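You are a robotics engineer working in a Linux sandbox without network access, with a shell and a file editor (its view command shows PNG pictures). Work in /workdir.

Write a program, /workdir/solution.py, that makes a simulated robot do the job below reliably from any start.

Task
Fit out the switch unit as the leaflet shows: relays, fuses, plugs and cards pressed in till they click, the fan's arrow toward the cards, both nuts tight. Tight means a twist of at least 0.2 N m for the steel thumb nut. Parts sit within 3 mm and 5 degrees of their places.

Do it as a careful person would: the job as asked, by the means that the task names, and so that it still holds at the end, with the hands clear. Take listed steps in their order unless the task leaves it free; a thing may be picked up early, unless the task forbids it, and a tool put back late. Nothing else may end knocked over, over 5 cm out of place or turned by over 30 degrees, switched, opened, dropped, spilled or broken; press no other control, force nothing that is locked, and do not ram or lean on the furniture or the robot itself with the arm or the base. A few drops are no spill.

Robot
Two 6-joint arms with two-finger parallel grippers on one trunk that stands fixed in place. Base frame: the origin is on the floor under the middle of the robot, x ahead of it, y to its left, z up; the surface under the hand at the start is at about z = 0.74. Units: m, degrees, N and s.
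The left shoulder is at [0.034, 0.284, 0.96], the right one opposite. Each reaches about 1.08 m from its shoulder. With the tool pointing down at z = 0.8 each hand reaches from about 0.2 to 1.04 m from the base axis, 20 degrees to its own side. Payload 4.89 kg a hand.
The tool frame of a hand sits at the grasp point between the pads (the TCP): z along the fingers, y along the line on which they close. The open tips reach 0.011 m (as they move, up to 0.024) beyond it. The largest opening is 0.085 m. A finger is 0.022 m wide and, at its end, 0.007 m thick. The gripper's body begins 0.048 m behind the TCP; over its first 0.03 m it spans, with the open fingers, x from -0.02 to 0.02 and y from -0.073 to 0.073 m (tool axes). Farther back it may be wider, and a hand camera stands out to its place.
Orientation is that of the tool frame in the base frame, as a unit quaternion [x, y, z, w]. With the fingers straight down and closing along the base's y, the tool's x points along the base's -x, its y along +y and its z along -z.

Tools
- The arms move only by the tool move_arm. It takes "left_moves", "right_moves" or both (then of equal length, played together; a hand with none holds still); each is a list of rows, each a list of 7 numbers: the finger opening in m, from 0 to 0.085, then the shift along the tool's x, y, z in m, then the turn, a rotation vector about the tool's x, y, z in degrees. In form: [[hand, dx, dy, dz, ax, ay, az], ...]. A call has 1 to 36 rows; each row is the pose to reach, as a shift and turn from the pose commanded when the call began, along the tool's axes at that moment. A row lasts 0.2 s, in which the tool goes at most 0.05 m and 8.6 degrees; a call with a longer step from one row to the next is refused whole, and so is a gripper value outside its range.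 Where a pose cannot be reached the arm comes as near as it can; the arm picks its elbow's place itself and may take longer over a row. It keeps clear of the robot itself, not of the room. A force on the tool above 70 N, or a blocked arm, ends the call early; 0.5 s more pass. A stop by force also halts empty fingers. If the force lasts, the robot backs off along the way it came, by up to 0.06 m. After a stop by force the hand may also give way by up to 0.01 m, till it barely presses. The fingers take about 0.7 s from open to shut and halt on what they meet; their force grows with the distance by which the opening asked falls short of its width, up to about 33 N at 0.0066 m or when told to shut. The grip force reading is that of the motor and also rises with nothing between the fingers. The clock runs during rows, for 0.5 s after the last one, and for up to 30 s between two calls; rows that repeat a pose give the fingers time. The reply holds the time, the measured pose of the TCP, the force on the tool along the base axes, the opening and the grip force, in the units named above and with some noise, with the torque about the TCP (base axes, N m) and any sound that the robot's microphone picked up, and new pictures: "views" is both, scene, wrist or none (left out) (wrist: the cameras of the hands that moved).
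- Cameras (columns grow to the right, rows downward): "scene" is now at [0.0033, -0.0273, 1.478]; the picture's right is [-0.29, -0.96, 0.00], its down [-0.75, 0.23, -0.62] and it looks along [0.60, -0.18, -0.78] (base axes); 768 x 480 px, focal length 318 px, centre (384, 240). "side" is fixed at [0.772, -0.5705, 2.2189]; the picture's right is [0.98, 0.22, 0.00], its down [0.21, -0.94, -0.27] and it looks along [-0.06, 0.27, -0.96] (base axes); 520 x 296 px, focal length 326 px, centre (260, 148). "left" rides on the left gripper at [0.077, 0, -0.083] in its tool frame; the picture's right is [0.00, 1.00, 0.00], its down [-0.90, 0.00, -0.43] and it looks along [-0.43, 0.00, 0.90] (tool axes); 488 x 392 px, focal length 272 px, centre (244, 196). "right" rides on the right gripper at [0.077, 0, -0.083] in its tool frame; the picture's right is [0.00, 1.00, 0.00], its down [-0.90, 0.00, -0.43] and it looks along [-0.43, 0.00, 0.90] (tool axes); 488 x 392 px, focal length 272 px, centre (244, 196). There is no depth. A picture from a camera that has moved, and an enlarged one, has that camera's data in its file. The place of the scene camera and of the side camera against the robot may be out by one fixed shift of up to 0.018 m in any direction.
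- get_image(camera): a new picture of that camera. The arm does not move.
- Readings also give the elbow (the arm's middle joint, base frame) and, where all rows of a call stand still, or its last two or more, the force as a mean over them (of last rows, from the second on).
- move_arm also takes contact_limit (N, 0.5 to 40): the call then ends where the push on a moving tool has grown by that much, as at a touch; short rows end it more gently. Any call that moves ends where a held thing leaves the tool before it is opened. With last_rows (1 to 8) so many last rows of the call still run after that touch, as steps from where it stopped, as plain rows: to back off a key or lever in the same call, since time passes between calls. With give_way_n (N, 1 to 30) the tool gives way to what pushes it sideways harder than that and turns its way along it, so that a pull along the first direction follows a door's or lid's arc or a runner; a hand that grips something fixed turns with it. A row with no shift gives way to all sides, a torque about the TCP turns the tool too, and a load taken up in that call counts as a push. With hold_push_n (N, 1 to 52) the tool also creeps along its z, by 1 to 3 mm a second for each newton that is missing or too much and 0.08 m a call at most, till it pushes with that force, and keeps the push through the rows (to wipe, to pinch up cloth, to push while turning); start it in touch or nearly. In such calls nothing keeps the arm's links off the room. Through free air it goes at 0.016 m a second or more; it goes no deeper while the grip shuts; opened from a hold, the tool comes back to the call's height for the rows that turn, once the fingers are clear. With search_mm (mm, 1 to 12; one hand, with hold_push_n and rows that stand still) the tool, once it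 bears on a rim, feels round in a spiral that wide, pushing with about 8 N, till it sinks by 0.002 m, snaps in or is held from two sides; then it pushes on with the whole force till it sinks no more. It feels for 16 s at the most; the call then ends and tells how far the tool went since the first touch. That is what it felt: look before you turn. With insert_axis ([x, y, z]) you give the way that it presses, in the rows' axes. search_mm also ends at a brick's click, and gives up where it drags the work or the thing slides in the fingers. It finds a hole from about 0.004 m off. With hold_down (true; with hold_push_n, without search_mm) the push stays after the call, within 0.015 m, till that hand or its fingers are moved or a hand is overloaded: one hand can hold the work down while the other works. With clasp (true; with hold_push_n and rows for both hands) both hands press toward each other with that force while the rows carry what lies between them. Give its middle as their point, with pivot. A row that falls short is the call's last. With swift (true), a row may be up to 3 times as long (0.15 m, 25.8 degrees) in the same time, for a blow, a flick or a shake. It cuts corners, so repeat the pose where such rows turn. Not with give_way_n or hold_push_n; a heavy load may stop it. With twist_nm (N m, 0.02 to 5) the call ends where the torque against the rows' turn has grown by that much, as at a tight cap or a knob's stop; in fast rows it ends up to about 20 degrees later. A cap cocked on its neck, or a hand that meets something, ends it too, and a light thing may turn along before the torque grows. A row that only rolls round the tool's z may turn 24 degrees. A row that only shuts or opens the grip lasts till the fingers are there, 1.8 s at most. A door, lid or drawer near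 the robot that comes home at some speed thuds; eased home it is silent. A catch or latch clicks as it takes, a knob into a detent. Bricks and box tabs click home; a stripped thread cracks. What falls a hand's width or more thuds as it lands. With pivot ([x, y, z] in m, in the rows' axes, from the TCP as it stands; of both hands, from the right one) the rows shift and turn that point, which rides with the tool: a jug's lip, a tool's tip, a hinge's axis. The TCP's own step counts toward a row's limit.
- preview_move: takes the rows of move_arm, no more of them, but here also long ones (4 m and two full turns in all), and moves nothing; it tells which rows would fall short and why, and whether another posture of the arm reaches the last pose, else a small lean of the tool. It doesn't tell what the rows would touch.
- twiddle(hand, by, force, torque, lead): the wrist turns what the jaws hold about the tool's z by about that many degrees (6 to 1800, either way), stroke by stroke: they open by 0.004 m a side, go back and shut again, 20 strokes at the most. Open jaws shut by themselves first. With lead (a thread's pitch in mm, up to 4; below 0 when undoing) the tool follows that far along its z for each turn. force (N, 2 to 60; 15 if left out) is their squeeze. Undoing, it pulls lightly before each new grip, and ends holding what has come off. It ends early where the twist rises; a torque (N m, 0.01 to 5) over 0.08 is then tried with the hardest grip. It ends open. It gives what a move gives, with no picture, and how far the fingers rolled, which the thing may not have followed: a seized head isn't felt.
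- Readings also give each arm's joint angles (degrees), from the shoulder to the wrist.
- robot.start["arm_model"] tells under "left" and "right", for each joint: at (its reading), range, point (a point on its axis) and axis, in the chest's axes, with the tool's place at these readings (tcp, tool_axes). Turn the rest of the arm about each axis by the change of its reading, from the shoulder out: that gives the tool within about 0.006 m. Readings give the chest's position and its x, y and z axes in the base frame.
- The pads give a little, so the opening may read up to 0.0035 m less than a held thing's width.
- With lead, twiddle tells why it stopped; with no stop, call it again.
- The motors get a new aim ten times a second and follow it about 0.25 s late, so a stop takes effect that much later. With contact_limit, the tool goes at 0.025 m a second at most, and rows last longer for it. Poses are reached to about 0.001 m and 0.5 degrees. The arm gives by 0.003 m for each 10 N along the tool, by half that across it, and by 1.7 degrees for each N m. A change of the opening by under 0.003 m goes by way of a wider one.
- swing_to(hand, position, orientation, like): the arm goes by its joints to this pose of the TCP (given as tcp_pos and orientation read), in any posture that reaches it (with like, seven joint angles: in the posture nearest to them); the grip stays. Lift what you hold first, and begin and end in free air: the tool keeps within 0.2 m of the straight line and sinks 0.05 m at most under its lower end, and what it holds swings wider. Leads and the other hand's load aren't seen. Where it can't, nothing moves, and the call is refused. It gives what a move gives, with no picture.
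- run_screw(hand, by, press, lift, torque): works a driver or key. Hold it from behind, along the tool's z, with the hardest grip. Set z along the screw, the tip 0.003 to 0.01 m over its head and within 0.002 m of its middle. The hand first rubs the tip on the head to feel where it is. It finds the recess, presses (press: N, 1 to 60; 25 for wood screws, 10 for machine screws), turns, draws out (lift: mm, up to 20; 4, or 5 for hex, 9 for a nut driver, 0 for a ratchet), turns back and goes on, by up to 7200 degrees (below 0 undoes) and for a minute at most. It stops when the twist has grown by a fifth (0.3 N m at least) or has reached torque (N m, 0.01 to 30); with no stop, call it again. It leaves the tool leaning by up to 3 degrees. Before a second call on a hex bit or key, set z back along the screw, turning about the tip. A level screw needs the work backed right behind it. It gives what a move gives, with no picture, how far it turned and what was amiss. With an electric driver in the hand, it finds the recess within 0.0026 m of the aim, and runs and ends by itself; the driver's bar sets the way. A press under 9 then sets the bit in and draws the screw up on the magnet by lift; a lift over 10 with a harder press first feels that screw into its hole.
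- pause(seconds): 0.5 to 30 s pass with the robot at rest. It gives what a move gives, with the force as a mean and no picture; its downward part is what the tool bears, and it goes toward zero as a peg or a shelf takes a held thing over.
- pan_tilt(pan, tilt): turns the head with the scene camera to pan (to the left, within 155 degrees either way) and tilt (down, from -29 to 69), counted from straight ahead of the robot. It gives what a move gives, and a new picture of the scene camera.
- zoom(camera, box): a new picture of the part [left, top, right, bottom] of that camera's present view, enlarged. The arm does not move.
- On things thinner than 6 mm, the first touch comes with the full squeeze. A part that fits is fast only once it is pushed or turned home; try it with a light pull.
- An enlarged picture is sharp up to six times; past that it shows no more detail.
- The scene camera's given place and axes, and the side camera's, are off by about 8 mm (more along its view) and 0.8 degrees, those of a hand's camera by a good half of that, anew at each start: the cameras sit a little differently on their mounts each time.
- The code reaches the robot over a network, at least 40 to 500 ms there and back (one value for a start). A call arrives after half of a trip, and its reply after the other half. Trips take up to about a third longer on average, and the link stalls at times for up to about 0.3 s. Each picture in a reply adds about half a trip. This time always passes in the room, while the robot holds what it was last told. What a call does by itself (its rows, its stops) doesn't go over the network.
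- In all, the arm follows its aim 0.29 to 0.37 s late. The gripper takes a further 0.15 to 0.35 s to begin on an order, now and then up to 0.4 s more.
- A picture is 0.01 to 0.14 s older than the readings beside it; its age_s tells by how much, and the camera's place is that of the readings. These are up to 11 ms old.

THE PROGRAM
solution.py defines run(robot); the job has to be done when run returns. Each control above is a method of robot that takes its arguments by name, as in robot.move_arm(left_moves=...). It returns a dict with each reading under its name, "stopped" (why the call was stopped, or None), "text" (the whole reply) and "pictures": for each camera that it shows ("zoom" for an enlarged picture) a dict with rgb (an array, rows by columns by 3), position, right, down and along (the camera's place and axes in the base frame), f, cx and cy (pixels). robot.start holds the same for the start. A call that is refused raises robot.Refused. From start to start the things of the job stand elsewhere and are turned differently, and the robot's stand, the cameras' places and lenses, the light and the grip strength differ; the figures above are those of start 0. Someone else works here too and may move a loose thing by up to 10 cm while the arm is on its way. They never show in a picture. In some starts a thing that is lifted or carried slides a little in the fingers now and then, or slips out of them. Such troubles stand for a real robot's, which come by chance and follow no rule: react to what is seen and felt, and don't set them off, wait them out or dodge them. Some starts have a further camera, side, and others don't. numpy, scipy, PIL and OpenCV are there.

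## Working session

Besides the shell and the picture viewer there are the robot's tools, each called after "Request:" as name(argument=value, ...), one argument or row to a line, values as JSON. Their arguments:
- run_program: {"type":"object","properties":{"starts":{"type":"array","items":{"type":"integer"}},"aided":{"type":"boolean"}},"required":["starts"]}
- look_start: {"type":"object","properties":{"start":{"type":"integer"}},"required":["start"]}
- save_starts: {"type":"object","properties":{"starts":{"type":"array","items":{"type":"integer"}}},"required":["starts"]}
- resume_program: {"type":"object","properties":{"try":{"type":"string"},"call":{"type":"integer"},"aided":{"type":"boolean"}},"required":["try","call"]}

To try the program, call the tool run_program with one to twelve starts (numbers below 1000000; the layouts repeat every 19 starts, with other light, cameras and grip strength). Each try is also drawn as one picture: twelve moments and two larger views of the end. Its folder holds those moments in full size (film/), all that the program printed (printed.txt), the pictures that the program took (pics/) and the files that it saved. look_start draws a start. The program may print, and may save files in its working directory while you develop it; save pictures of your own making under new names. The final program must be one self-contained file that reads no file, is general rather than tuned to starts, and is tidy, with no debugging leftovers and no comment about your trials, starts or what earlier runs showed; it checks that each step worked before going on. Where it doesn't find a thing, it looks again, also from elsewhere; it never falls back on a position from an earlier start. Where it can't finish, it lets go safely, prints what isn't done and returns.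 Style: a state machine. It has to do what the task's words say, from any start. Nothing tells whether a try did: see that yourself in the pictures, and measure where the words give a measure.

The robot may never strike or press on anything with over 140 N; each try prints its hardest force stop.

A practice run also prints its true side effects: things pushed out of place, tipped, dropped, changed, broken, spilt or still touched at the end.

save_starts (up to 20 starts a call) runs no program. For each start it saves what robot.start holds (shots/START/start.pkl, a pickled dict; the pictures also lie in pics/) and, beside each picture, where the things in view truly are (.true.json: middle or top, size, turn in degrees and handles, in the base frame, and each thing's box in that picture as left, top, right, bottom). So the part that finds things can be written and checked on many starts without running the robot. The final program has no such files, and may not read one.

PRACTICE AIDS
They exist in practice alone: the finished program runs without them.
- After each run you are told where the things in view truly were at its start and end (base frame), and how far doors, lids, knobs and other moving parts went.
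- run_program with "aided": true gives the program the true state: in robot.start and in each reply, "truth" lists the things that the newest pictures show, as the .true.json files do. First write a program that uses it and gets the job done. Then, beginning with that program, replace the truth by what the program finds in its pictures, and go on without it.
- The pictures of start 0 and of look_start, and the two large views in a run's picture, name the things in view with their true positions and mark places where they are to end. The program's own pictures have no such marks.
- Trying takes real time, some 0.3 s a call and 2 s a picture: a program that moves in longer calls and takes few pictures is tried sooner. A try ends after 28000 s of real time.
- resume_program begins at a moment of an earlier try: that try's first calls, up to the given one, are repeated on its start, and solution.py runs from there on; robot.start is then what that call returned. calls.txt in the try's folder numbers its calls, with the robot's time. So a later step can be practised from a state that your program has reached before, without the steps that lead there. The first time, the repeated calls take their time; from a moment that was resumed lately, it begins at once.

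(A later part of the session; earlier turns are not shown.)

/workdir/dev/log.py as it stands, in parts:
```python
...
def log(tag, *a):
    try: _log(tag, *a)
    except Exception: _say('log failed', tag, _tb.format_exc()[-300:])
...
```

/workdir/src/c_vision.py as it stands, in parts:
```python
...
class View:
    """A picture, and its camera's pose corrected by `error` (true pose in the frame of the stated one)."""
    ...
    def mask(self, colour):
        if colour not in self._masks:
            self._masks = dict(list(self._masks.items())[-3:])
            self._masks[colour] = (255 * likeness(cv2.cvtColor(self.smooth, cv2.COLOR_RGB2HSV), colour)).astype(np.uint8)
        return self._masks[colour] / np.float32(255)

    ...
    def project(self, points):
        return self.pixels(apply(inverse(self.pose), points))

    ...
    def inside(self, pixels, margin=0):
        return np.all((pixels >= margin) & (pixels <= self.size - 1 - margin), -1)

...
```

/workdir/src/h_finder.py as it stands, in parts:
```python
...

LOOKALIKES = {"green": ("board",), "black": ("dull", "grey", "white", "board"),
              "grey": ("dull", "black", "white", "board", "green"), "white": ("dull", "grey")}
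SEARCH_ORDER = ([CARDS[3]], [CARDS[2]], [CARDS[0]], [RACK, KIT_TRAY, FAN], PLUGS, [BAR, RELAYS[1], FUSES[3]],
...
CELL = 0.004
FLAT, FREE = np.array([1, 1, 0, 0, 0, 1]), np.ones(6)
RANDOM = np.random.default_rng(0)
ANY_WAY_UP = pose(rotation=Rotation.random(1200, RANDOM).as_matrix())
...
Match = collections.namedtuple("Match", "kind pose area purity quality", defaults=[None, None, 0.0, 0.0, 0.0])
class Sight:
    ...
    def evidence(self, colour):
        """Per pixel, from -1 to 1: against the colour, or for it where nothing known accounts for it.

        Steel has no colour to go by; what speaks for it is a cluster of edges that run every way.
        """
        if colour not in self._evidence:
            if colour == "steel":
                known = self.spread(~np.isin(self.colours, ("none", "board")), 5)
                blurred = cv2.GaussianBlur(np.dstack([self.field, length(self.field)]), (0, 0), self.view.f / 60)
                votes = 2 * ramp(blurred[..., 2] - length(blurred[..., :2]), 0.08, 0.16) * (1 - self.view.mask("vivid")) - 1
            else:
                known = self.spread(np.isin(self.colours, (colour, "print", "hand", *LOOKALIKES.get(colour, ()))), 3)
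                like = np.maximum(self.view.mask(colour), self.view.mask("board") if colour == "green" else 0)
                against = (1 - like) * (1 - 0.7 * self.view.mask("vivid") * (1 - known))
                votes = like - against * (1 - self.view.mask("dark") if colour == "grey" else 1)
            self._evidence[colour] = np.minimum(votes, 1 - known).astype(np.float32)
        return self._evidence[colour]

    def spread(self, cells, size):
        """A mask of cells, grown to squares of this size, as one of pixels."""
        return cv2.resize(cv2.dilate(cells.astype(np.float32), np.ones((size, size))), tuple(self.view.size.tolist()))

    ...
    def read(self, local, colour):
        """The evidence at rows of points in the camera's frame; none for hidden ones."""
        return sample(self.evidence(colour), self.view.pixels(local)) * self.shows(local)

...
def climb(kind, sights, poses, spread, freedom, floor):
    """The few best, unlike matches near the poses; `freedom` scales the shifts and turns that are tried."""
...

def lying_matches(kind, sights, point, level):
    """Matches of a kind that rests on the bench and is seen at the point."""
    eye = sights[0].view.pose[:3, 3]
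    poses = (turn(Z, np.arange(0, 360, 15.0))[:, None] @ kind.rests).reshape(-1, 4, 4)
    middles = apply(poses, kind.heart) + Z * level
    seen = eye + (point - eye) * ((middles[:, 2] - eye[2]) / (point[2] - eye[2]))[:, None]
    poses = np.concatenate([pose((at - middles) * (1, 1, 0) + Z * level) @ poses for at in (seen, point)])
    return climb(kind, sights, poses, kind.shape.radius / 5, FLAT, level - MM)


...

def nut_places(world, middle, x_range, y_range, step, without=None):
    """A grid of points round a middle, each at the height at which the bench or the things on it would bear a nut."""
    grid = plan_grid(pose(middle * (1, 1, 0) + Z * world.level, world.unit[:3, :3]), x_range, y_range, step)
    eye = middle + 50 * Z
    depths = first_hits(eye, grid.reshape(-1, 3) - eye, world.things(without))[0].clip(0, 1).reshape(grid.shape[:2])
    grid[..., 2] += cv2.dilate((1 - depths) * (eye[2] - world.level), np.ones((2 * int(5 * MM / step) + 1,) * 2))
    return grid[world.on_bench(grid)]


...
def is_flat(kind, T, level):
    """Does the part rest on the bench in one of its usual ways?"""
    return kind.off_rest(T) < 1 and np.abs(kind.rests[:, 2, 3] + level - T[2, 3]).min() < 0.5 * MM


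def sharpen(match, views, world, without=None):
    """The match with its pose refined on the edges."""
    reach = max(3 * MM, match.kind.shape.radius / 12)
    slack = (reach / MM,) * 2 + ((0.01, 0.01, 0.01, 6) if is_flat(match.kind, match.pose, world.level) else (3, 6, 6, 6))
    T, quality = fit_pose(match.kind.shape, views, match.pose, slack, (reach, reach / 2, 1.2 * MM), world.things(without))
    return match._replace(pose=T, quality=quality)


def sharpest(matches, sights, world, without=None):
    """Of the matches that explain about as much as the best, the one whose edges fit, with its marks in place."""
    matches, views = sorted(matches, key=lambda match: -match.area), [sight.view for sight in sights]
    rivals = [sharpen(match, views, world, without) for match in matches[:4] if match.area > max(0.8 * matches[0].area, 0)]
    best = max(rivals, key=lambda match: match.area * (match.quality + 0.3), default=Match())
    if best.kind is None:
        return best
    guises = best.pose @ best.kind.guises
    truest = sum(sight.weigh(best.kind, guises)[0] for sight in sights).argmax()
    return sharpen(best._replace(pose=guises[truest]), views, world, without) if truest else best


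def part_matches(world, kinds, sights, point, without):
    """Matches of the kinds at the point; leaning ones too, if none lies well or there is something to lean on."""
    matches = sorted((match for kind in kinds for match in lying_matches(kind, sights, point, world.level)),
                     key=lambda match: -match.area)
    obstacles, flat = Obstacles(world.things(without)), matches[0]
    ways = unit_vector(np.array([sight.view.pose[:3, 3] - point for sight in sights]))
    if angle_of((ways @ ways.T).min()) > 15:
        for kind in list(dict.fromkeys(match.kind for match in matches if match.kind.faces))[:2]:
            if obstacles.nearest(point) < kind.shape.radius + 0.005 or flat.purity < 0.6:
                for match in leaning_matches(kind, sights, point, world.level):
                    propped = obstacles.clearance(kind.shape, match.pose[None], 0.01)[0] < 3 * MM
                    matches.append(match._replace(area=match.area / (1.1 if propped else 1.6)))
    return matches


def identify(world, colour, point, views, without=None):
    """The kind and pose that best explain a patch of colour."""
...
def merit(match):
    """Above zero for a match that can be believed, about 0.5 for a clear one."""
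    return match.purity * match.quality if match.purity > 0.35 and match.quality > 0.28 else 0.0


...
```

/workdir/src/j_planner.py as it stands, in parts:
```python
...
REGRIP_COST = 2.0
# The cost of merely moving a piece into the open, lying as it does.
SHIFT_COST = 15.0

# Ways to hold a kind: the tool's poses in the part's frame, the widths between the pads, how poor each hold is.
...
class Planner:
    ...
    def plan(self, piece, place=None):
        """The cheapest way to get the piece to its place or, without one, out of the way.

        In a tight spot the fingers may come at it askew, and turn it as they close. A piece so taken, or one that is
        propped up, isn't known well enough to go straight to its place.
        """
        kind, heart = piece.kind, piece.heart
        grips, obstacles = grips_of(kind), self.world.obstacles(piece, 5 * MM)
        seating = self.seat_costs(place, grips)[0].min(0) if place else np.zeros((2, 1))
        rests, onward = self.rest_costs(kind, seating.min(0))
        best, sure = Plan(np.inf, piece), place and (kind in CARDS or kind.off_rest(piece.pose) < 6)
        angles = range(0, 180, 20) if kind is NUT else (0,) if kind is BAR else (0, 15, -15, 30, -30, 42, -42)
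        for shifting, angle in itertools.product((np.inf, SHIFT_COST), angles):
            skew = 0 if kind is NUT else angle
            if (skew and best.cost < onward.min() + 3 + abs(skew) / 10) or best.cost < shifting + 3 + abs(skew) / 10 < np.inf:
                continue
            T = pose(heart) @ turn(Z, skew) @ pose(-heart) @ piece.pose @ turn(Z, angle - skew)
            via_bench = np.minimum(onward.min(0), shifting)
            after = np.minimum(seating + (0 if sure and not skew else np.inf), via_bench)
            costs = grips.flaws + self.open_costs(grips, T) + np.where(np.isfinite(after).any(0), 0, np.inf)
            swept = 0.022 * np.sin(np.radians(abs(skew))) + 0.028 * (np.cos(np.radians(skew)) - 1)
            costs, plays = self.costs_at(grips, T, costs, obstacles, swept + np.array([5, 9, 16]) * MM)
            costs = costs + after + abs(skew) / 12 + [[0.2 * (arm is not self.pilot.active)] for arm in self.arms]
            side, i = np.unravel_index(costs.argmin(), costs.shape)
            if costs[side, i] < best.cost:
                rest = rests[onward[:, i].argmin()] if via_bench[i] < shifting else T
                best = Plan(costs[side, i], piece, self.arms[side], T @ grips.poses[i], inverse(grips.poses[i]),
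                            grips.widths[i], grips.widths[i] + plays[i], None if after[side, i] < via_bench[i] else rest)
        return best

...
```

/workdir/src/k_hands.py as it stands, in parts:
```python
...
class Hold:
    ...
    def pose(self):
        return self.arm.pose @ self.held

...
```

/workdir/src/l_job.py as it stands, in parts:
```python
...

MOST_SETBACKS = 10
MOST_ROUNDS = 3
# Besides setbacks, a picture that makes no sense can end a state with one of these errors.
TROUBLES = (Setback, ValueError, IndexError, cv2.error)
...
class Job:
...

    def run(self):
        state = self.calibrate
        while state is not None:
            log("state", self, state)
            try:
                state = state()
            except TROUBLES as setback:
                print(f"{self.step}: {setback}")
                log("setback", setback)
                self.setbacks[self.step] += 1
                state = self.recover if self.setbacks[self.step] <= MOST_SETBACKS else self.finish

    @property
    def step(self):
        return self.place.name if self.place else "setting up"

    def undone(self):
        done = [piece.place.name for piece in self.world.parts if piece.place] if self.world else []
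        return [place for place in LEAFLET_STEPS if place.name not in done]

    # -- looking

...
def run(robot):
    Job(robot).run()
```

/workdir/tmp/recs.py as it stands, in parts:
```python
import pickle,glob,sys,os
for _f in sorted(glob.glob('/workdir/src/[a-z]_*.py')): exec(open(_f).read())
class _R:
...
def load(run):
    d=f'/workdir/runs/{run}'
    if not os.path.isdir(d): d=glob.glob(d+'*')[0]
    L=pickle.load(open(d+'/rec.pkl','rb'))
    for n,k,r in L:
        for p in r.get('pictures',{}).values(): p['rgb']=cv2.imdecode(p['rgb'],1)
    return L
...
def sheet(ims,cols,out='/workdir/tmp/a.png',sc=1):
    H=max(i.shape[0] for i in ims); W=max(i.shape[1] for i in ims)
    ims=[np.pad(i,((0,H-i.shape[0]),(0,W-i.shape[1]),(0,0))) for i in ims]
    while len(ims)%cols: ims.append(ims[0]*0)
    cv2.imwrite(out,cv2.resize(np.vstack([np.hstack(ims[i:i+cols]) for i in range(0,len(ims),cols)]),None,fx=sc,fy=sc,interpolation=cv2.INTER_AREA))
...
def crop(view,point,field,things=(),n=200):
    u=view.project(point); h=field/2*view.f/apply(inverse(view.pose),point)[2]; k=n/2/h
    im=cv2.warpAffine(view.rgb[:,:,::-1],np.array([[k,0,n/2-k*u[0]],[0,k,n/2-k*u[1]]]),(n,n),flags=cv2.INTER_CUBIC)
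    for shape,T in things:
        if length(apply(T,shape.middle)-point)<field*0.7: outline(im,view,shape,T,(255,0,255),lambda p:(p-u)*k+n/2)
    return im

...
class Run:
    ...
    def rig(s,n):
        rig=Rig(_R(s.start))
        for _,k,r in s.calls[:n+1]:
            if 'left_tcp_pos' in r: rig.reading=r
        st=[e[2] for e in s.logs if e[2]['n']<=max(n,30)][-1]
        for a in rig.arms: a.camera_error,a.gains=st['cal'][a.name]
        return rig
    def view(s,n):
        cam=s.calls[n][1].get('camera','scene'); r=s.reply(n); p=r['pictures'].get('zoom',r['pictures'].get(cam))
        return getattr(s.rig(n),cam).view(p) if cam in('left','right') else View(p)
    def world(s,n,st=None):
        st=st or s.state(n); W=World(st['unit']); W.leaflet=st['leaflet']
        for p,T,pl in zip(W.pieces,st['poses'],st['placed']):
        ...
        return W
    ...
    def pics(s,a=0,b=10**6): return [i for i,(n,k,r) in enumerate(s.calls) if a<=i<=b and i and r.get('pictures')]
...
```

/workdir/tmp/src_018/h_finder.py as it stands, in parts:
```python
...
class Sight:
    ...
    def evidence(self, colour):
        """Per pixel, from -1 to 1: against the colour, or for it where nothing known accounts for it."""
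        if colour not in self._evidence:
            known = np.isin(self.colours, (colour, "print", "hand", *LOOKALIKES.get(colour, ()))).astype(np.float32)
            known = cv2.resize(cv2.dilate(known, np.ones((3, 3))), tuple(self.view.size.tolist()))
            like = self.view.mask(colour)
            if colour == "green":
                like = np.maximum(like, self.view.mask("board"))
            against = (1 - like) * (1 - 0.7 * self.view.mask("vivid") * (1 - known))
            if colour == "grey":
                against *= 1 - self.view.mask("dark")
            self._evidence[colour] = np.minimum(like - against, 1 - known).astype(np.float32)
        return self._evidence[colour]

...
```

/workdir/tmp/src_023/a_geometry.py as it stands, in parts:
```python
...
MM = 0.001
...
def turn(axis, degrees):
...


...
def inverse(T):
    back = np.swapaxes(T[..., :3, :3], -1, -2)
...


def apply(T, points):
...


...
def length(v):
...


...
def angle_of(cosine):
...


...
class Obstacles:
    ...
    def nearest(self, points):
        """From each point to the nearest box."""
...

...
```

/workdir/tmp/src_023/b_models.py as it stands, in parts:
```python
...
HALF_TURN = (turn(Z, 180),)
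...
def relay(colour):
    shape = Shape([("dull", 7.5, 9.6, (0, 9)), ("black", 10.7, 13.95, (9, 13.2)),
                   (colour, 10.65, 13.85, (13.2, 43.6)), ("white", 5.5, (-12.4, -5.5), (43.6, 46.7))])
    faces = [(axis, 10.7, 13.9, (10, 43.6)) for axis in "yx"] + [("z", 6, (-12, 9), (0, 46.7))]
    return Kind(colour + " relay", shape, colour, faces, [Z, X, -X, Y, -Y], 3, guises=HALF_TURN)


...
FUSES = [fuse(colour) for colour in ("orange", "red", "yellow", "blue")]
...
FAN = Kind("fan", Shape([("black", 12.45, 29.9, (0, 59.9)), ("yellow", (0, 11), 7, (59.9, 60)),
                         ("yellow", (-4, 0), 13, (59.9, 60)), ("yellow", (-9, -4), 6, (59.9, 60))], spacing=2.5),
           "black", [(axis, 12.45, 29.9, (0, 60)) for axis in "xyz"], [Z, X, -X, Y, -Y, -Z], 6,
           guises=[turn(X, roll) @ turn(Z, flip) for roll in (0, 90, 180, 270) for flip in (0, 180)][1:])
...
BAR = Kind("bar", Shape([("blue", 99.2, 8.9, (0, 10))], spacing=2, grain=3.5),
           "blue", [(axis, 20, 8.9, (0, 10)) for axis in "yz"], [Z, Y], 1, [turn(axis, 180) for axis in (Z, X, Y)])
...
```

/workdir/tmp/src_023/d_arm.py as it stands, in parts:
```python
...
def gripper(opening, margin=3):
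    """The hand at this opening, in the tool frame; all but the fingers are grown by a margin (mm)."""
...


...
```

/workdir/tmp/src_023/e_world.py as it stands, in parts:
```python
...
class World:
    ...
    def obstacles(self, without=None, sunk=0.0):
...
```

```bash
cd /workdir && python3 - <<'E'
p='src/j_planner.py'; s=open(p).read()
s=s.replace("# The cost of merely moving a piece into the open, lying as it does.\nSHIFT_COST = 15.0\n","# The cost of merely moving a piece into the open, lying as it does, where nothing better can be done.\nSHIFT_COST = 40.0\n")
old="            if (skew and best.cost < onward.min() + 3 + abs(skew) / 10) or best.cost < shifting + 3 + abs(skew) / 10 < np.inf:\n                continue\n"
assert old in s
s=s.replace(old,"""            enough = (onward.min() if skew else -np.inf) if np.isinf(shifting) else shifting
            if best.cost < enough + 3 + abs(skew) / 10:
                continue
""")
open(p,'w').write(s)
p='src/l_job.py'; s=open(p).read()
s=s.replace("MOST_SETBACKS = 10\n","# What one step of the leaflet may take: setbacks, states, and rounds of pressing or tightening.\nMOST_SETBACKS, MOST_STATES, MOST_ROUNDS = 10, 120, 3\n").replace("MOST_ROUNDS = 3\n","",1) if False else s.replace("MOST_SETBACKS = 10\nMOST_ROUNDS = 3\n","# What one step of the leaflet may take: setbacks, states, and rounds of pressing or tightening.\nMOST_SETBACKS, MOST_STATES, MOST_ROUNDS = 10, 120, 3\n")
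old=s[s.index("    def run(self):"):s.index("    @property\n    def step")]
new='''    def run(self):
        state, states = self.calibrate, collections.Counter()
        while state is not None:
            states[self.step] += 1
            if self.setbacks[self.step] > MOST_SETBACKS or states[self.step] > MOST_STATES:
                state = self.finish
            log("state", self, state)
            try:
                state = state()
            except TROUBLES as setback:
                print(f"{self.step}: {setback}")
                log("setback", setback)
                self.setbacks[self.step] += 1
                state = self.recover

'''
s=s.replace(old,new)
open(p,'w').write(s)
E
sed -n 1,36p src/l_job.py; grep -v "shown" runs/025_start21/log.txt | awk '/DROPPED blue fuse/{f=1} f{print; n++} /GIVEN UP/{if(f)exit}' | cut -c1-150 | grep -v "RECOVER\|hover\|lined\|measure" | head -50
```

```text
# ---------------------------------------------------------------- the job

# What one step of the leaflet may take: setbacks, states, and rounds of pressing or tightening.
MOST_SETBACKS, MOST_STATES, MOST_ROUNDS = 10, 120, 3
# Besides setbacks, a picture that makes no sense can end a state with one of these errors.
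TROUBLES = (Setback, ValueError, IndexError, cv2.error)
# Ever wider searches for a missing part: the camera's distance, and the radius round where it was last seen.
SEARCHES = ((0.22, 0.15), (0.26, 0.35), (0.28, np.inf), (0.22, np.inf))


class Job:
    """The state machine. Each state is a method that returns the next state, or None at the end."""

    def __init__(self, robot):
        self.rig = Rig(robot)
        self.world = self.pilot = self.scout = self.planner = None
        self.place = self.piece = self.plan = self.hold = self.views = None
        self.setbacks, self.searches, self.rounds = collections.Counter(), 0, 0
        self.fast = self.checked = False

    def run(self):
        state, states = self.calibrate, collections.Counter()
        while state is not None:
            states[self.step] += 1
            if self.setbacks[self.step] > MOST_SETBACKS or states[self.step] > MOST_STATES:
                state = self.finish
            log("state", self, state)
            try:
                state = state()
            except TROUBLES as setback:
                print(f"{self.step}: {setback}")
                log("setback", setback)
                self.setbacks[self.step] += 1
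                state = self.recover
[553] DROPPED blue fuse [-249.9 -41.7 157.5]
[554] SETBACK the blue fuse was dropped
[556] SEARCH fuse F4 blue fuse t=1005.8 cpu=118 mem=340
[572] INSPECT fuse F4 blue fuse t=1025.0 cpu=122 mem=340
[576]   seen blue fuse p0.63 q0.62 off 19 at [-345.2  27.5  38.7] E[-0.3 -0.5 -0.1] tilt 19/19 yaw 33/-146
[576]   plan blue fuse 13.7 left lean 35 w 29+16 skew 0 REGRIP
[581]   gripped w 29.0 F[-0.9, 0.2, 0.3] held-plan [ 0.6 0.0 -0.6]
[584] SETBACK the blue fuse has slipped out
[586] SEARCH fuse F4 blue fuse t=1050.6 cpu=126 mem=340
[602] INSPECT fuse F4 blue fuse t=1069.4 cpu=131 mem=340
[608]   seen blue fuse p0.55 q0.19 off 30 at [-384.4  25.5  25.8] E[-5.1 -2.2 12.0] tilt 150/7 yaw -130/-132
[608] SEARCH fuse F4 blue fuse t=1078.6 cpu=134 mem=340
[632]     found green [-192.5 161.3  19.9] medium plug p0.85 q0.49
[632] SEARCH fuse F4 blue fuse t=1108.4 cpu=138 mem=340
[678]     found blue [-386.3  23.3  28.4] blue fuse p0.74 q0.28
[678] INSPECT fuse F4 blue fuse t=1177.1 cpu=146 mem=340
[682]     found blue [-386.3  24.8  25.1] blue fuse p0.61 q0.22
[684]     found blue [-386.3  24.8  25.1] blue fuse p0.49 q0.15
[684]   seen blue fuse p0.49 q0.15 off 40 at [-386.9  27.0  23.2] E[-7.1 -0.5 6.1] tilt 122/7 yaw 61/-132
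[684] SEARCH fuse F4 blue fuse t=1191.8 cpu=149 mem=340
[770]     found blue [646.0 157.8 24.5] bar p0.84 q0.44
[770]     found blue [597.5 139.5 59.5] bar p0.39 q0.41
[770] SEARCH fuse F4 blue fuse t=1309.8 cpu=162 mem=389
[770] SETBACK the blue fuse is nowhere to be seen
[771] SEARCH fuse F4 blue fuse t=1320.3 cpu=162 mem=389
[783] SEARCH fuse F4 blue fuse t=1334.2 cpu=163 mem=389
[803] SEARCH fuse F4 blue fuse t=1357.2 cpu=164 mem=389
[854]     found blue [-387.9  23.7  24.7] blue fuse p0.78 q0.36
[854] INSPECT fuse F4 blue fuse t=1441.3 cpu=171 mem=389
[859]     found blue [-382.3  22.9  25.2] blue fuse p0.40 q0.13
[859]   seen blue fuse p0.40 q0.13 off 44 at [-386.8  25.8  33.3] E[ 6.4 7.3 16.3] tilt 123/7 yaw 76/-132
[859] SEARCH fuse F4 blue fuse t=1460.7 cpu=172 mem=389
[939] SEARCH fuse F4 blue fuse t=1571.4 cpu=179 mem=389
[939] SETBACK the blue fuse is nowhere to be seen
[939] FINISH fuse F4 blue fuse t=1571.4 cpu=179 mem=389
[939] GIVEN UP fuse F4
```

```bash
cd /workdir && grep -v "shown" runs/025_start21/log.txt | awk '/DROPPED short plug/{f=1} f{print; n++} /GIVEN UP/{if(f)exit}' | cut -c1-150 | grep -v "RECOVER\|hover\|lined\|measure" | head -30; echo ======; head -n 700 runs/025_start40/log.txt | grep -v "shown" | awk '/DROPPED orange relay/{c++; if(c==2)f=1} f{print} /GIVEN UP/{if(f)exit}' | cut -c1-150 | grep -v "RECOVER\|hover\|lined\|measure" | head -30
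```

```text
[1035] DROPPED short plug [131.8 -59.5 68.2]
[1036] SETBACK the short plug was dropped
[1041]   standing n2 [ 0.0 -4.3 -3.7] a1.8 q0.20 E?
[1043]   standing n3 [-0.1 0.0 1.4] a1.8 q0.21 E?
[1043] SETBACK the short plug doesn't sit in its place
[1057] SEARCH plug X2 short plug t=1790.9 cpu=200 mem=389
[1067] SEARCH plug X2 short plug t=1803.0 cpu=201 mem=389
[1099] SEARCH plug X2 short plug t=1843.1 cpu=205 mem=389
[1145] SEARCH plug X2 short plug t=1910.8 cpu=212 mem=389
[1223] SEARCH plug X2 short plug t=2026.1 cpu=220 mem=389
[1223] SETBACK the short plug is nowhere to be seen
[1224] SEARCH plug X2 short plug t=2033.0 cpu=220 mem=389
[1232] SEARCH plug X2 short plug t=2041.7 cpu=221 mem=389
[1262] SEARCH plug X2 short plug t=2077.6 cpu=223 mem=389
[1316] SEARCH plug X2 short plug t=2162.1 cpu=228 mem=389
[1399] SEARCH plug X2 short plug t=2287.2 cpu=236 mem=389
[1399] SETBACK the short plug is nowhere to be seen
[1399] FINISH plug X2 short plug t=2287.2 cpu=236 mem=389
[1399] GIVEN UP plug X2
======
[193] DROPPED orange relay [-79.8 -57.7 136.9]
[194] SETBACK the orange relay was dropped
[199]   standing n2 [-0.8 -0.3 -0.4] a3.4 q0.24 E?
[201]   standing n3 [-1.2 3.2 0.1] a3.5 q0.19 E?
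[201] SETBACK the orange relay doesn't sit in its place
[210] SEARCH relay K3 orange relay t=393.5 cpu=78 mem=338
[218] SEARCH relay K3 orange relay t=403.0 cpu=79 mem=338
[248] SEARCH relay K3 orange relay t=444.5 cpu=83 mem=338
[299] SEARCH relay K3 orange relay t=522.7 cpu=90 mem=338
[377] SEARCH relay K3 orange relay t=644.1 cpu=97 mem=361
[377] SETBACK the orange relay is nowhere to be seen
[378] SEARCH relay K3 orange relay t=651.0 cpu=97 mem=361
[388] SEARCH relay K3 orange relay t=661.8 cpu=98 mem=361
[424] SEARCH relay K3 orange relay t=710.0 cpu=104 mem=361
[470] SEARCH relay K3 orange relay t=773.1 cpu=109 mem=361
[552] SEARCH relay K3 orange relay t=897.1 cpu=118 mem=375
[552] SETBACK the orange relay is nowhere to be seen
[552] FINISH relay K3 orange relay t=897.1 cpu=118 mem=375
[552] GIVEN UP relay K3
```

```bash
cd /workdir && export OMP_NUM_THREADS=1 OPENBLAS_NUM_THREADS=1; python3 - <<'E'
import pickle,os,shutil
for s,limit in ((29,420),(40,800)):
    d=f'runs/025_start{s}'; n=0
    with open(d+'/rec.pks','rb') as f, open(d+'/rec2','wb') as g:
        while n<limit:
            e=pickle.load(f); pickle.dump(e,g); n+=e[0]!='log'
    os.replace(d+'/rec2',d+'/rec.pks'); shutil.rmtree(d+'/pics')
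    L=[l for l in open(d+'/log.txt') if int(l[1:l.index(']')])<limit]; open(d+'/log.txt','w').writelines(L)
E
python3 - <<'E'
exec(open('/workdir/tmp/recs.py').read())
ims=[]
R=Run('025_start21')
for n in (604,606): ims.append(R.view(n).rgb[:,:,::-1].copy())
def near(R,a,b,key):
    out=[]
    for n in R.pics(a,b):
        v=R.view(n); ts=[t for t in (R.calls[n][2].get('truth') or []) if key in t['name']]
        for t in ts:
            c=np.array(t['centre'])
            if v.inside(v.project(c),30): out.append((n,t,v))
    return out
o=near(R,1044,1066,'short'); print([(n,t['centre'],t['tilt']) for n,t,v in o][:3])
for n,t,v in o[:2]: ims.append(crop(v,np.array(t['centre']),0.14,n=392))
R=Run('025_start40'); W=R.world(210)
o=near(R,202,300,'orange relay'); print([(n,np.round(apply(inverse(W.bench),np.array(t['centre']))*1000),t['tilt']) for n,t,v in o][:8])
o=[x for x in o if x[1]['tilt']>3 or x[1]['centre'][2]<0.79]
for n,t,v in o[:4]: ims.append(crop(v,np.array(t['centre']),0.14,n=392))
sheet(ims,4,sc=0.75)
E
awk -F'[][]' '$2>=200 && $2<=300' runs/025_start40/log.txt | cut -c1-120 | head -30
```

```text
[(1046, [0.698, -0.129, 0.777], 90), (1048, [0.698, -0.129, 0.777], 90), (1050, [0.698, -0.129, 0.777], 90)]
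[(204, array([-155.,  -58.,   58.]), 0), (204, array([ -62., -157.,   21.]), 171), (206, array([-155.,  -58.,   58.]), 0), (206, array([ -62., -157.,   21.]), 171), (208, array([-155.,  -58.,   58.]), 0), (208, array([ -62., -157.,   21.]), 171), (210, array([-155.,  -58.,   58.]), 0), (210, array([ -62., -157.,   21.]), 171)]
[201]   standing n3 [-1.2 3.2 0.1] a3.5 q0.19 E?
[201] SETBACK the orange relay doesn't sit in its place
[201] RECOVER relay K3 orange relay t=381.4 cpu=77 mem=338
[210]   shown kit tray 0 0.0
[210]   shown card rack 0 0.0
[210]   shown orange relay 4 -0.96
[210]   shown blue fuse 0 0.0
[210]   shown short plug 0 0.0
[210]   shown red card 0 0.0
[210]   shown white card 0 0.0
[210]   shown yellow card 0 0.0
[210]   shown purple card 0 0.0
[210]   shown fan 0 0.0
[210]   shown bar 0 0.0
[210]   shown nut 0 0.0
[210] SEARCH relay K3 orange relay t=393.5 cpu=78 mem=338
[218]   shown kit tray 0 0.0
[218]   shown card rack 0 0.0
[218]   shown blue fuse 0 0.0
[218]   shown short plug 0 0.0
[218]   shown red card 0 0.0
[218]   shown white card 0 0.0
[218]   shown yellow card 0 0.0
[218]   shown purple card 0 0.0
[218]   shown fan 0 0.0
[218]   shown bar 0 0.0
[218]   shown nut 0 0.0
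[218] SEARCH relay K3 orange relay t=403.0 cpu=79 mem=338
[244]   shown card rack 0 0.0
[244]   shown red card 0 0.0
```

View /workdir/tmp/a.png

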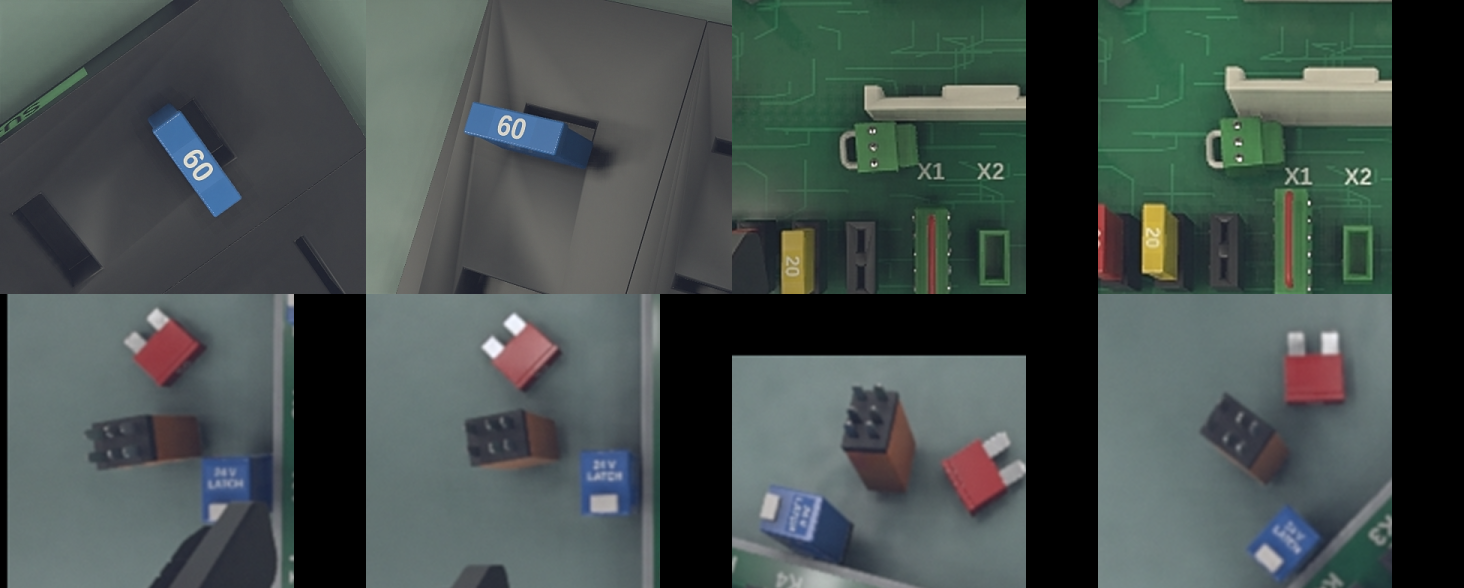

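```bash
cd /workdir && export OMP_NUM_THREADS=1 OPENBLAS_NUM_THREADS=1; cp -r src tmp/src_025; python3 - <<'E'
p='src/b_models.py'; s=open(p).read()
s=s.replace("faces, [Z, X, -X, Y, -Y], 3, guises=HALF_TURN)","faces, [Z, X, -X, Y, -Y, (0, -0.16, -1)], 3, guises=HALF_TURN)")
open(p,'w').write(s)
p='src/h_finder.py'; s=open(p).read()
s=s.replace('''LOOKALIKES = {"green": ("board",), "black": ("dull", "grey", "white", "board"),
              "grey": ("dull", "black", "white", "board", "green"), "white": ("dull", "grey")}''','''LOOKALIKES = {"black": ("dull", "grey", "white", "board"), "grey": ("dull", "black", "white", "board", "green"),
              "white": ("dull", "grey")}''')
s=s.replace('''                like = np.maximum(self.view.mask(colour), self.view.mask("board") if colour == "green" else 0)
''','''                like = self.view.mask(colour)
                if colour == "green":
                    like = np.maximum(like, self.view.mask("board") * (1 - self.spread(self.colours == "board", 3)))
''')
old=s[s.index("def lying_matches"):s.index("def nut_places")]
new='''def lying_matches(kind, sights, point, level, raised=False):
    """Matches of a kind that is seen at the point and rests on the bench or, if raised, on top of something."""
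    eye = sights[0].view.pose[:3, 3]
    poses = (turn(Z, np.arange(0, 360, 15.0))[:, None] @ kind.rests).reshape(-1, 4, 4)
    if raised:
        poses = pose(point - apply(poses, kind.heart)) @ poses
        return climb(kind, sights, poses, kind.shape.radius / 5, UPRIGHT, level)
    middles = apply(poses, kind.heart) + Z * level
    seen = eye + (point - eye) * ((middles[:, 2] - eye[2]) / (point[2] - eye[2]))[:, None]
    poses = np.concatenate([pose((at - middles) * (1, 1, 0) + Z * level) @ poses for at in (seen, point)])
    return climb(kind, sights, poses, kind.shape.radius / 5, FLAT, level - MM)


def leaning_matches(kind, sights, point, level):
    """Matches of a kind that is at the point, propped up in any way."""
    return climb(kind, sights, pose(point) @ ANY_WAY_UP @ pose(-kind.heart), kind.shape.radius / 5, FREE, level)


'''
s=s.replace(old,new)
s=s.replace("FLAT, FREE = np.array([1, 1, 0, 0, 0, 1]), np.ones(6)","FLAT, UPRIGHT, FREE = np.array([(1, 1, 0, 0, 0, 1), (1, 1, 1, 0, 0, 1), (1, 1, 1, 1, 1, 1)])")
s=s.replace("                for match in leaning_matches(kind, sights, point, world.level):\n","                raised = lying_matches(kind, sights, point, world.level, True) if near else []\n                for match in raised + leaning_matches(kind, sights, point, world.level):\n")
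s=s.replace("            if obstacles.nearest(point) < kind.shape.radius + 0.005 or flat.purity < 0.6:\n","            near = obstacles.nearest(point) < kind.shape.radius + 0.005\n            if near or flat.purity < 0.6:\n")
old=s[s.index("    rivals = [sharpen(match, views"):s.index("    guises = best.pose @ best.kind.guises")]
new='''    close = all(view.enlarged for view in views)
    rivals = [sharpen(match, views, world, without) for match in matches[:8 if close else 4]
              if match.area > max((0.7 if close else 0.8) * matches[0].area, 0)]
    best = max(rivals, key=lambda match: match.area * (match.quality + (0.1 if close else 0.3)), default=Match())
    if best.kind is None:
        return best
    if close and best.kind in FUSES:
        turned = best._replace(pose=best.pose @ pose(best.kind.heart) @ turn(Y, 180) @ pose(-best.kind.heart))
        best = max(best, sharpen(settled(turned, best, world.level), views, world, without), key=lambda match: match.quality)
'''
s=s.replace(old,new)
s=s.replace("def sharpen(match, views",'''def end_for_end(match, level):
    """A fuse's match with the body where it is and the blades at its other end."""
    kind, T = match.kind, match.pose
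    if is_flat(kind, T, level) and abs(T[2, 2]) < 0.5:
        heart = apply(T, kind.heart)
        return match._replace(pose=pose(heart) @ turn(Z, 180) @ pose(-heart) @ T)
    return match._replace(pose=T @ pose(kind.heart) @ turn(Y, 180) @ pose(-kind.heart))


def sharpen(match, views''',1)
s=s.replace('''        turned = best._replace(pose=best.pose @ pose(best.kind.heart) @ turn(Y, 180) @ pose(-best.kind.heart))
        best = max(best, sharpen(settled(turned, best, world.level), views, world, without), key=lambda match: match.quality)
''','''        best = max(best, sharpen(end_for_end(best, world.level), views, world, without), key=lambda match: match.quality)
''')
open(p,'w').write(s)
E
cat > tmp/is0.py <<'E'
# collect close-up inspections with the truth
exec(open('/workdir/tmp/recs.py').read())
import re
out=[]; rng=np.random.default_rng(0)
for d in sorted(glob.glob('runs/01[68]_*')+glob.glob('runs/02[45]_*')):
    if not os.path.exists(d+'/rec.pks'): continue
    R=Run(d[5:]); L=open(d+'/log.txt').read().split('\n'); count=collections.Counter()
    for l in L:
        m=re.match(r'\[(\d+)\]   seen (.*?) p(\S+) q(\S+) off (\d+) at \[(.*?)\]',l)
        if not m or any(k in l for k in('rack','tray','nut','filter')): continue
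        n=int(m.group(1))
        sts=[e[2] for e in R.logs if e[1]=='state' and e[2]['n']<n]
        if n>=len(R.calls) or sts[-1]['state']!='inspect': continue
        st=sts[-1]; W=R.world(0,st); p=W.pieces[st['piece']]
        words=p.kind.name.split(); tr=[t for t in R.calls[n][2].get('truth') or [] if all(w in t['name'] for w in words)]
        if not tr: continue
        t=min(tr,key=lambda t:length(p.middle-t['centre']))
        if length(p.middle-t['centre'])>0.035: continue
        odd=int(m.group(5))>3 or float(m.group(3))*float(m.group(4))<0.24 or (t['centre'][2]>0.768 and 'card' not in l and 'fan' not in l)
        count[p.kind.name,odd]+=1
        if (odd and count[p.kind.name,odd]<=2) or (not odd and rng.random()<0.07):
            ns=[k for k in R.pics(st['n']+1,n) if R.calls[k][0]=='zoom'][-3:]
            vs=[R.view(k) for k in ns]
            out.append(dict(run=d[5:],n=n,st=st,t=t,odd=odd,views=[(cv2.imencode('.png',v.rgb)[1],v.stated,v.pose,v.f,v.centre,v.tool,R.rig(k).reading[R.calls[k][1]['camera']+'_grip_width'],st['cal'][R.calls[k][1]['camera']][1]) for v,k in zip(vs,ns)]))
pickle.dump(out,open('tmp/insp.pkl','wb')); print(len(out),sum(o['odd'] for o in out))
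E
cat > tmp/is1.py <<'E'
import sys
exec(open('/workdir/tmp/recs.py').read().replace('/workdir/src/','/workdir/'+sys.argv[1]+'/'))
import time
t0=time.time(); res={True:[],False:[]}
for c in pickle.load(open('/workdir/tmp/insp.pkl','rb')):
    if 'card' in c['t']['name'] and c['odd']: continue
    views=[]
    for png,stated,P,f,centre,tool,width,gains in c['views']:
        v=View(dict(rgb=cv2.imdecode(png,1),position=stated[:3,3],right=stated[:3,0],down=stated[:3,1],along=stated[:3,2],f=f,cx=centre[0]+.5,cy=centre[1]+.5),inverse(stated)@P,gains); v.tool=tool; v.hidden_by=[(gripper(width,0),tool)]; views.append(v)
    W=Run.world(None,0,c['st']); p=W.pieces[c['st']['piece']]; m=identify(W,p.kind.colour,p.heart,views,p); t=c['t']
    if m.kind is not p.kind or not merit(m): r='none'
    else:
        e=length(apply(m.pose,p.kind.shape.middle)-t['centre'])*1000; a=abs(angle_of(m.pose[2,2])-t['tilt'])
        if p.kind in(FAN,BAR): a=min(a%90,90-a%90)
        r='ok' if e<3 and a<7 else f'bad{e:.0f},{a:.0f}'
    res[c['odd']].append((r,f"{c['run'][1:3]}_{c['run'][9:]}:{c['n']} {p.kind.name.split()[-1]}"))
for k,v in res.items(): print('odd' if k else 'plain',len(v),sum(r=='ok' for r,_ in v),'; '.join(f'{n} {r}' for r,n in v if r!='ok'))
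print(round(time.time()-t0))
E
time python3 tmp/is0.py; timeout 270 python3 tmp/is1.py src
```

```text
138 44
odd 40 31 16_57:283 fuse bad1,9; 18_58:291 fuse bad13,55; 24_6:258 fuse bad11,30; 24_6:505 fuse bad13,0; 25_21:296 relay none; 25_21:608 fuse bad6,7; 25_27:280 relay none; 25_27:1604 fuse bad16,177; 25_27:5703 fuse bad15,178
plain 94 94 
183
real	0m34.061s
user	0m22.577s
sys	0m2.951s
```

```bash
cd /workdir; ls; cat build.sh; wc -l src/*; awk 'length>130{c++} END{print c}' src/*.py
```

```text
__pycache__
build.sh
dev
pics
runs
shots
solution.py
src
start0
tmp
#!/bin/bash
# dev: with logging; final: log lines stripped
cd /workdir
if [ "$1" = final ]; then cat src/[a-z]_*.py | grep -v '^\s*log(' > solution.py; else cat src/[a-z]_*.py dev/log.py > solution.py; fi
python3 -m pyflakes solution.py 2>/dev/null; python3 -m py_compile solution.py && wc -l solution.py
   262 src/a_geometry.py
   146 src/b_models.py
   281 src/c_vision.py
   219 src/d_arm.py
    71 src/e_world.py
   101 src/f_pilot.py
    86 src/g_calibration.py
   456 src/h_finder.py
   124 src/i_scout.py
   264 src/j_planner.py
   240 src/k_hands.py
   227 src/l_job.py
  2477 total
2
```

```bash
cd /workdir; cat src/l_job.py
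```

```text
# ---------------------------------------------------------------- the job

# What one step of the leaflet may take: setbacks, states, and rounds of pressing or tightening.
MOST_SETBACKS, MOST_STATES, MOST_ROUNDS = 10, 120, 3
# Besides setbacks, a picture that makes no sense can end a state with one of these errors.
TROUBLES = (Setback, ValueError, IndexError, cv2.error)
# Ever wider searches for a missing part: the camera's distance, and the radius round where it was last seen.
SEARCHES = ((0.22, 0.15), (0.26, 0.35), (0.28, np.inf), (0.22, np.inf))


class Job:
    """The state machine. Each state is a method that returns the next state, or None at the end."""

    def __init__(self, robot):
        self.rig = Rig(robot)
        self.world = self.pilot = self.scout = self.planner = None
        self.place = self.piece = self.plan = self.hold = self.views = None
        self.setbacks, self.searches, self.rounds = collections.Counter(), 0, 0
        self.fast = self.checked = False

    def run(self):
        state, states = self.calibrate, collections.Counter()
        while state is not None:
            states[self.step] += 1
            if self.setbacks[self.step] > MOST_SETBACKS or states[self.step] > MOST_STATES:
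                state = self.finish
            log("state", self, state)
            try:
                state = state()
            except TROUBLES as setback:
                print(f"{self.step}: {setback}")
                log("setback", setback)
                self.setbacks[self.step] += 1
                state = self.recover

    @property
    def step(self):
        return self.place.name if self.place else "setting up"

    def undone(self):
        done = [piece.place.name for piece in self.world.parts if piece.place] if self.world else []
        return [place for place in LEAFLET_STEPS if place.name not in done]

    # -- looking

    def calibrate(self):
        unit, head_view = spot_unit(self.rig)
        self.world = World(unit)
        locate_leaflet(self.world, head_view)
        self.pilot = Pilot(self.rig, self.world)
        self.scout, self.planner = Scout(self.pilot), Planner(self.pilot)
        self.views = calibrate(self.pilot)
        return self.survey

    def survey(self):
        self.scout.take_in(self.views + list(self.scout.sweep(0.28, self.views)))
        self.views = None
        log("surveyed", self)
        return self.select

    def select(self):
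        """Take up the leaflet's next step, with the nearest piece of the right kind."""
        if not self.undone():
            return self.finish if self.checked else self.review
        if self.place is not self.undone()[0]:
            self.place, self.searches, self.planner.failures = self.undone()[0], 0, []
        pieces = [piece for piece in self.world.parts if piece.kind is self.place.kind and piece.place is None]
        seat = apply(self.world.unit @ self.place.seat, np.zeros(3))
        self.piece = min(pieces, key=lambda piece: length(piece.heart - seat) - piece.merit if piece.loose else 9)
        return self.inspect if self.piece.loose else self.search

    def search(self):
        near = self.piece.last_seen
        if near is None:
            self.searches = max(self.searches, 2)
        if self.searches >= len(SEARCHES):
            self.searches = 0
            self.setbacks[self.step] += MOST_SETBACKS // 3
            raise Setback(f"the {self.piece.kind.name} is nowhere to be seen")
        if self.searches == 2:
            self.world.decoys.clear()
        distance, radius = SEARCHES[self.searches]
        self.searches += 1
        self.scout.refresh(distance, near, radius)
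        if self.piece.missing and self.piece.kind in (*CARDS, FILTER) and self.world.rack.loose:
            self.scout.check_rack(self.piece)
        return self.select

    def inspect(self):
        self.views = self.scout.inspect(self.piece)
        return self.choose_grip if self.views else self.select

    # -- handling

    def choose_grip(self):
        for_place = self.piece.kind is self.place.kind
        self.plan = self.planner.plan_among(self.piece, self.place) if for_place else self.planner.plan(self.piece)
        log("plan", self)
        if self.plan.arm is None:
            return self.drag
        if self.plan.piece is not self.piece:
            self.piece = self.plan.piece
            return self.inspect
        return self.grip

    def drag(self):
        arm, tool, way = self.planner.dragging(self.piece)
        self.planner.failures.append((arm, tool))
        drag(self.pilot, arm, tool, way)
        raise Setback(f"no grip reached the {self.piece.kind.name}, so it was dragged aside")

    def grip(self):
        self.hold = Hold(self.pilot, self.plan)
        self.planner.failures.append((self.plan.arm, self.plan.tool))
        self.hold.take(self.views)
        self.planner.failures.pop()
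        self.searches = 0
        self.hold.measure()
        return self.insert if self.plan.rest is None else self.set_down

    def set_down(self):
        onward = self.place if self.piece.kind is self.place.kind else None
        self.hold.set_down(self.planner.free_spot(self.hold.plan, self.hold.held, onward))
        return self.select

    def insert(self):
        hold, place = self.hold, self.place
        seat, opening = self.planner.fitting(hold.plan, place, hold.held)
        if seat is None:
            raise Setback(f"the {place.kind.name} sits badly in the hand")
        hold.seat = seat
        for hold.trust in (1.0, 0.35, 0.35):
            if hold.start_nut(place, seat) if place.kind is NUT else hold.insert(place, seat):
                break
            hold.check(back_out(hold.arm, place.depth + 0.015 + seat[2, 3] - hold.pose[2, 3]))
        else:
            self.planner.failures.append((hold.arm, seat @ inverse(hold.held)))
            raise Setback(f"the {place.kind.name} won't go in")
        hold.release(opening)
        return self.leave(seat)

    def leave(self, seat):
        """Draw back from the piece, taking it to be in its place until it is verified."""
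        self.piece.pose, self.piece.place, self.piece.held = seat, self.place, False
        self.fast, self.rounds = self.hold.latched, 0
        back_out(self.hold.arm, 0.03 if self.place.kind is NUT else HOVER)
        return self.tighten if self.place.kind is NUT and self.hold.latched else self.verify

    def tighten(self):
        self.fast = tighten(self.pilot, self.hold.arm, self.piece.pose)
        back_out(self.hold.arm, HOVER)
        return self.verify

    def press(self):
        clicks = self.rig.clicks
        press(self.pilot, *self.planner.pressing(self.piece), 34 if self.piece.place.clicks else 12)
        self.fast = self.fast or self.rig.clicks > clicks
        return self.verify

    # -- checking

    def verify(self):
        """See that the piece sits in its place and is fast; press or tighten it if it isn't quite."""
        piece, loose_fit = self.piece, not (self.place.clicks or self.place.kind is NUT)
        proud, tipped = self.scout.standing(piece)
        home = proud < (1 + 0.4 * self.rounds) * HOME and (tipped < (1 + 0.2 * self.rounds) * STRAIGHT or piece.kind is NUT)
        if home and (self.fast or loose_fit):
            return self.select
        if (self.fast or np.isfinite(proud)) and self.rounds < MOST_ROUNDS:
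            self.rounds += 1
            return self.tighten if piece.kind is NUT else self.press
        if self.fast and self.place.clicks:
            print(f"{self.step}: it has clicked and goes no deeper, but couldn't be seen to be home")
            return self.select
        piece.place = None
        raise Setback(f"the {piece.kind.name} doesn't sit in its place")

    def review(self):
        """Look at every fitted part once more, and closely at any that seems to have left its place."""
        self.checked = True
        views = list(self.scout.sweep(0.22, near=self.world.unit[:3, 3], radius=0.19))
        for piece in self.world.parts:
            if not shown(self.world, piece, views) and np.isinf(self.scout.standing(piece)[0]):
                print(f"{piece.place.name}: the {piece.kind.name} has left its place")
                piece.lose(piece.heart)
        return self.select

    # -- troubles and the end

    def recover(self):
        """Get the hand clear and empty, then carry on from what there is to see."""
        arm = self.pilot.active if self.pilot else None
        if arm is None or self.place is None:
            return self.calibrate if self.views is None or arm is None else self.survey
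        if self.piece.held and self.hold.remains():
            back_out(arm, HOVER)
            return self.set_down
        if self.piece.held and self.hold.over_seat:
            return self.leave(self.hold.seat)
        if self.piece.held:
            self.piece.lose(arm.pose[:3, 3] * (1, 1, 0) + Z * self.world.level)
        elif arm.opening == 0 and arm.width > 2 * MM:
            arm.set_fingers(arm.width + 0.008)
        back_out(arm, HOVER)
        if self.piece.loose:
            self.scout.refresh(0.22, self.piece.heart, 0.13)
        return self.select

    def finish(self):
        """Let go of what is held, take the hands clear and tell what is left to do."""
        for step in (self.let_go, lambda: self.pilot and self.pilot.park()):
            try:
                step()
            except TROUBLES as setback:
                print(f"finishing: {setback}")
        left = [place.name for place in self.undone()]
        print("not done: " + ", ".join(left) if left else "the unit is fitted out")

    def let_go(self):
        if self.piece and self.piece.held and self.hold.remains():
            self.set_down()


def run(robot):
    Job(robot).run()
```

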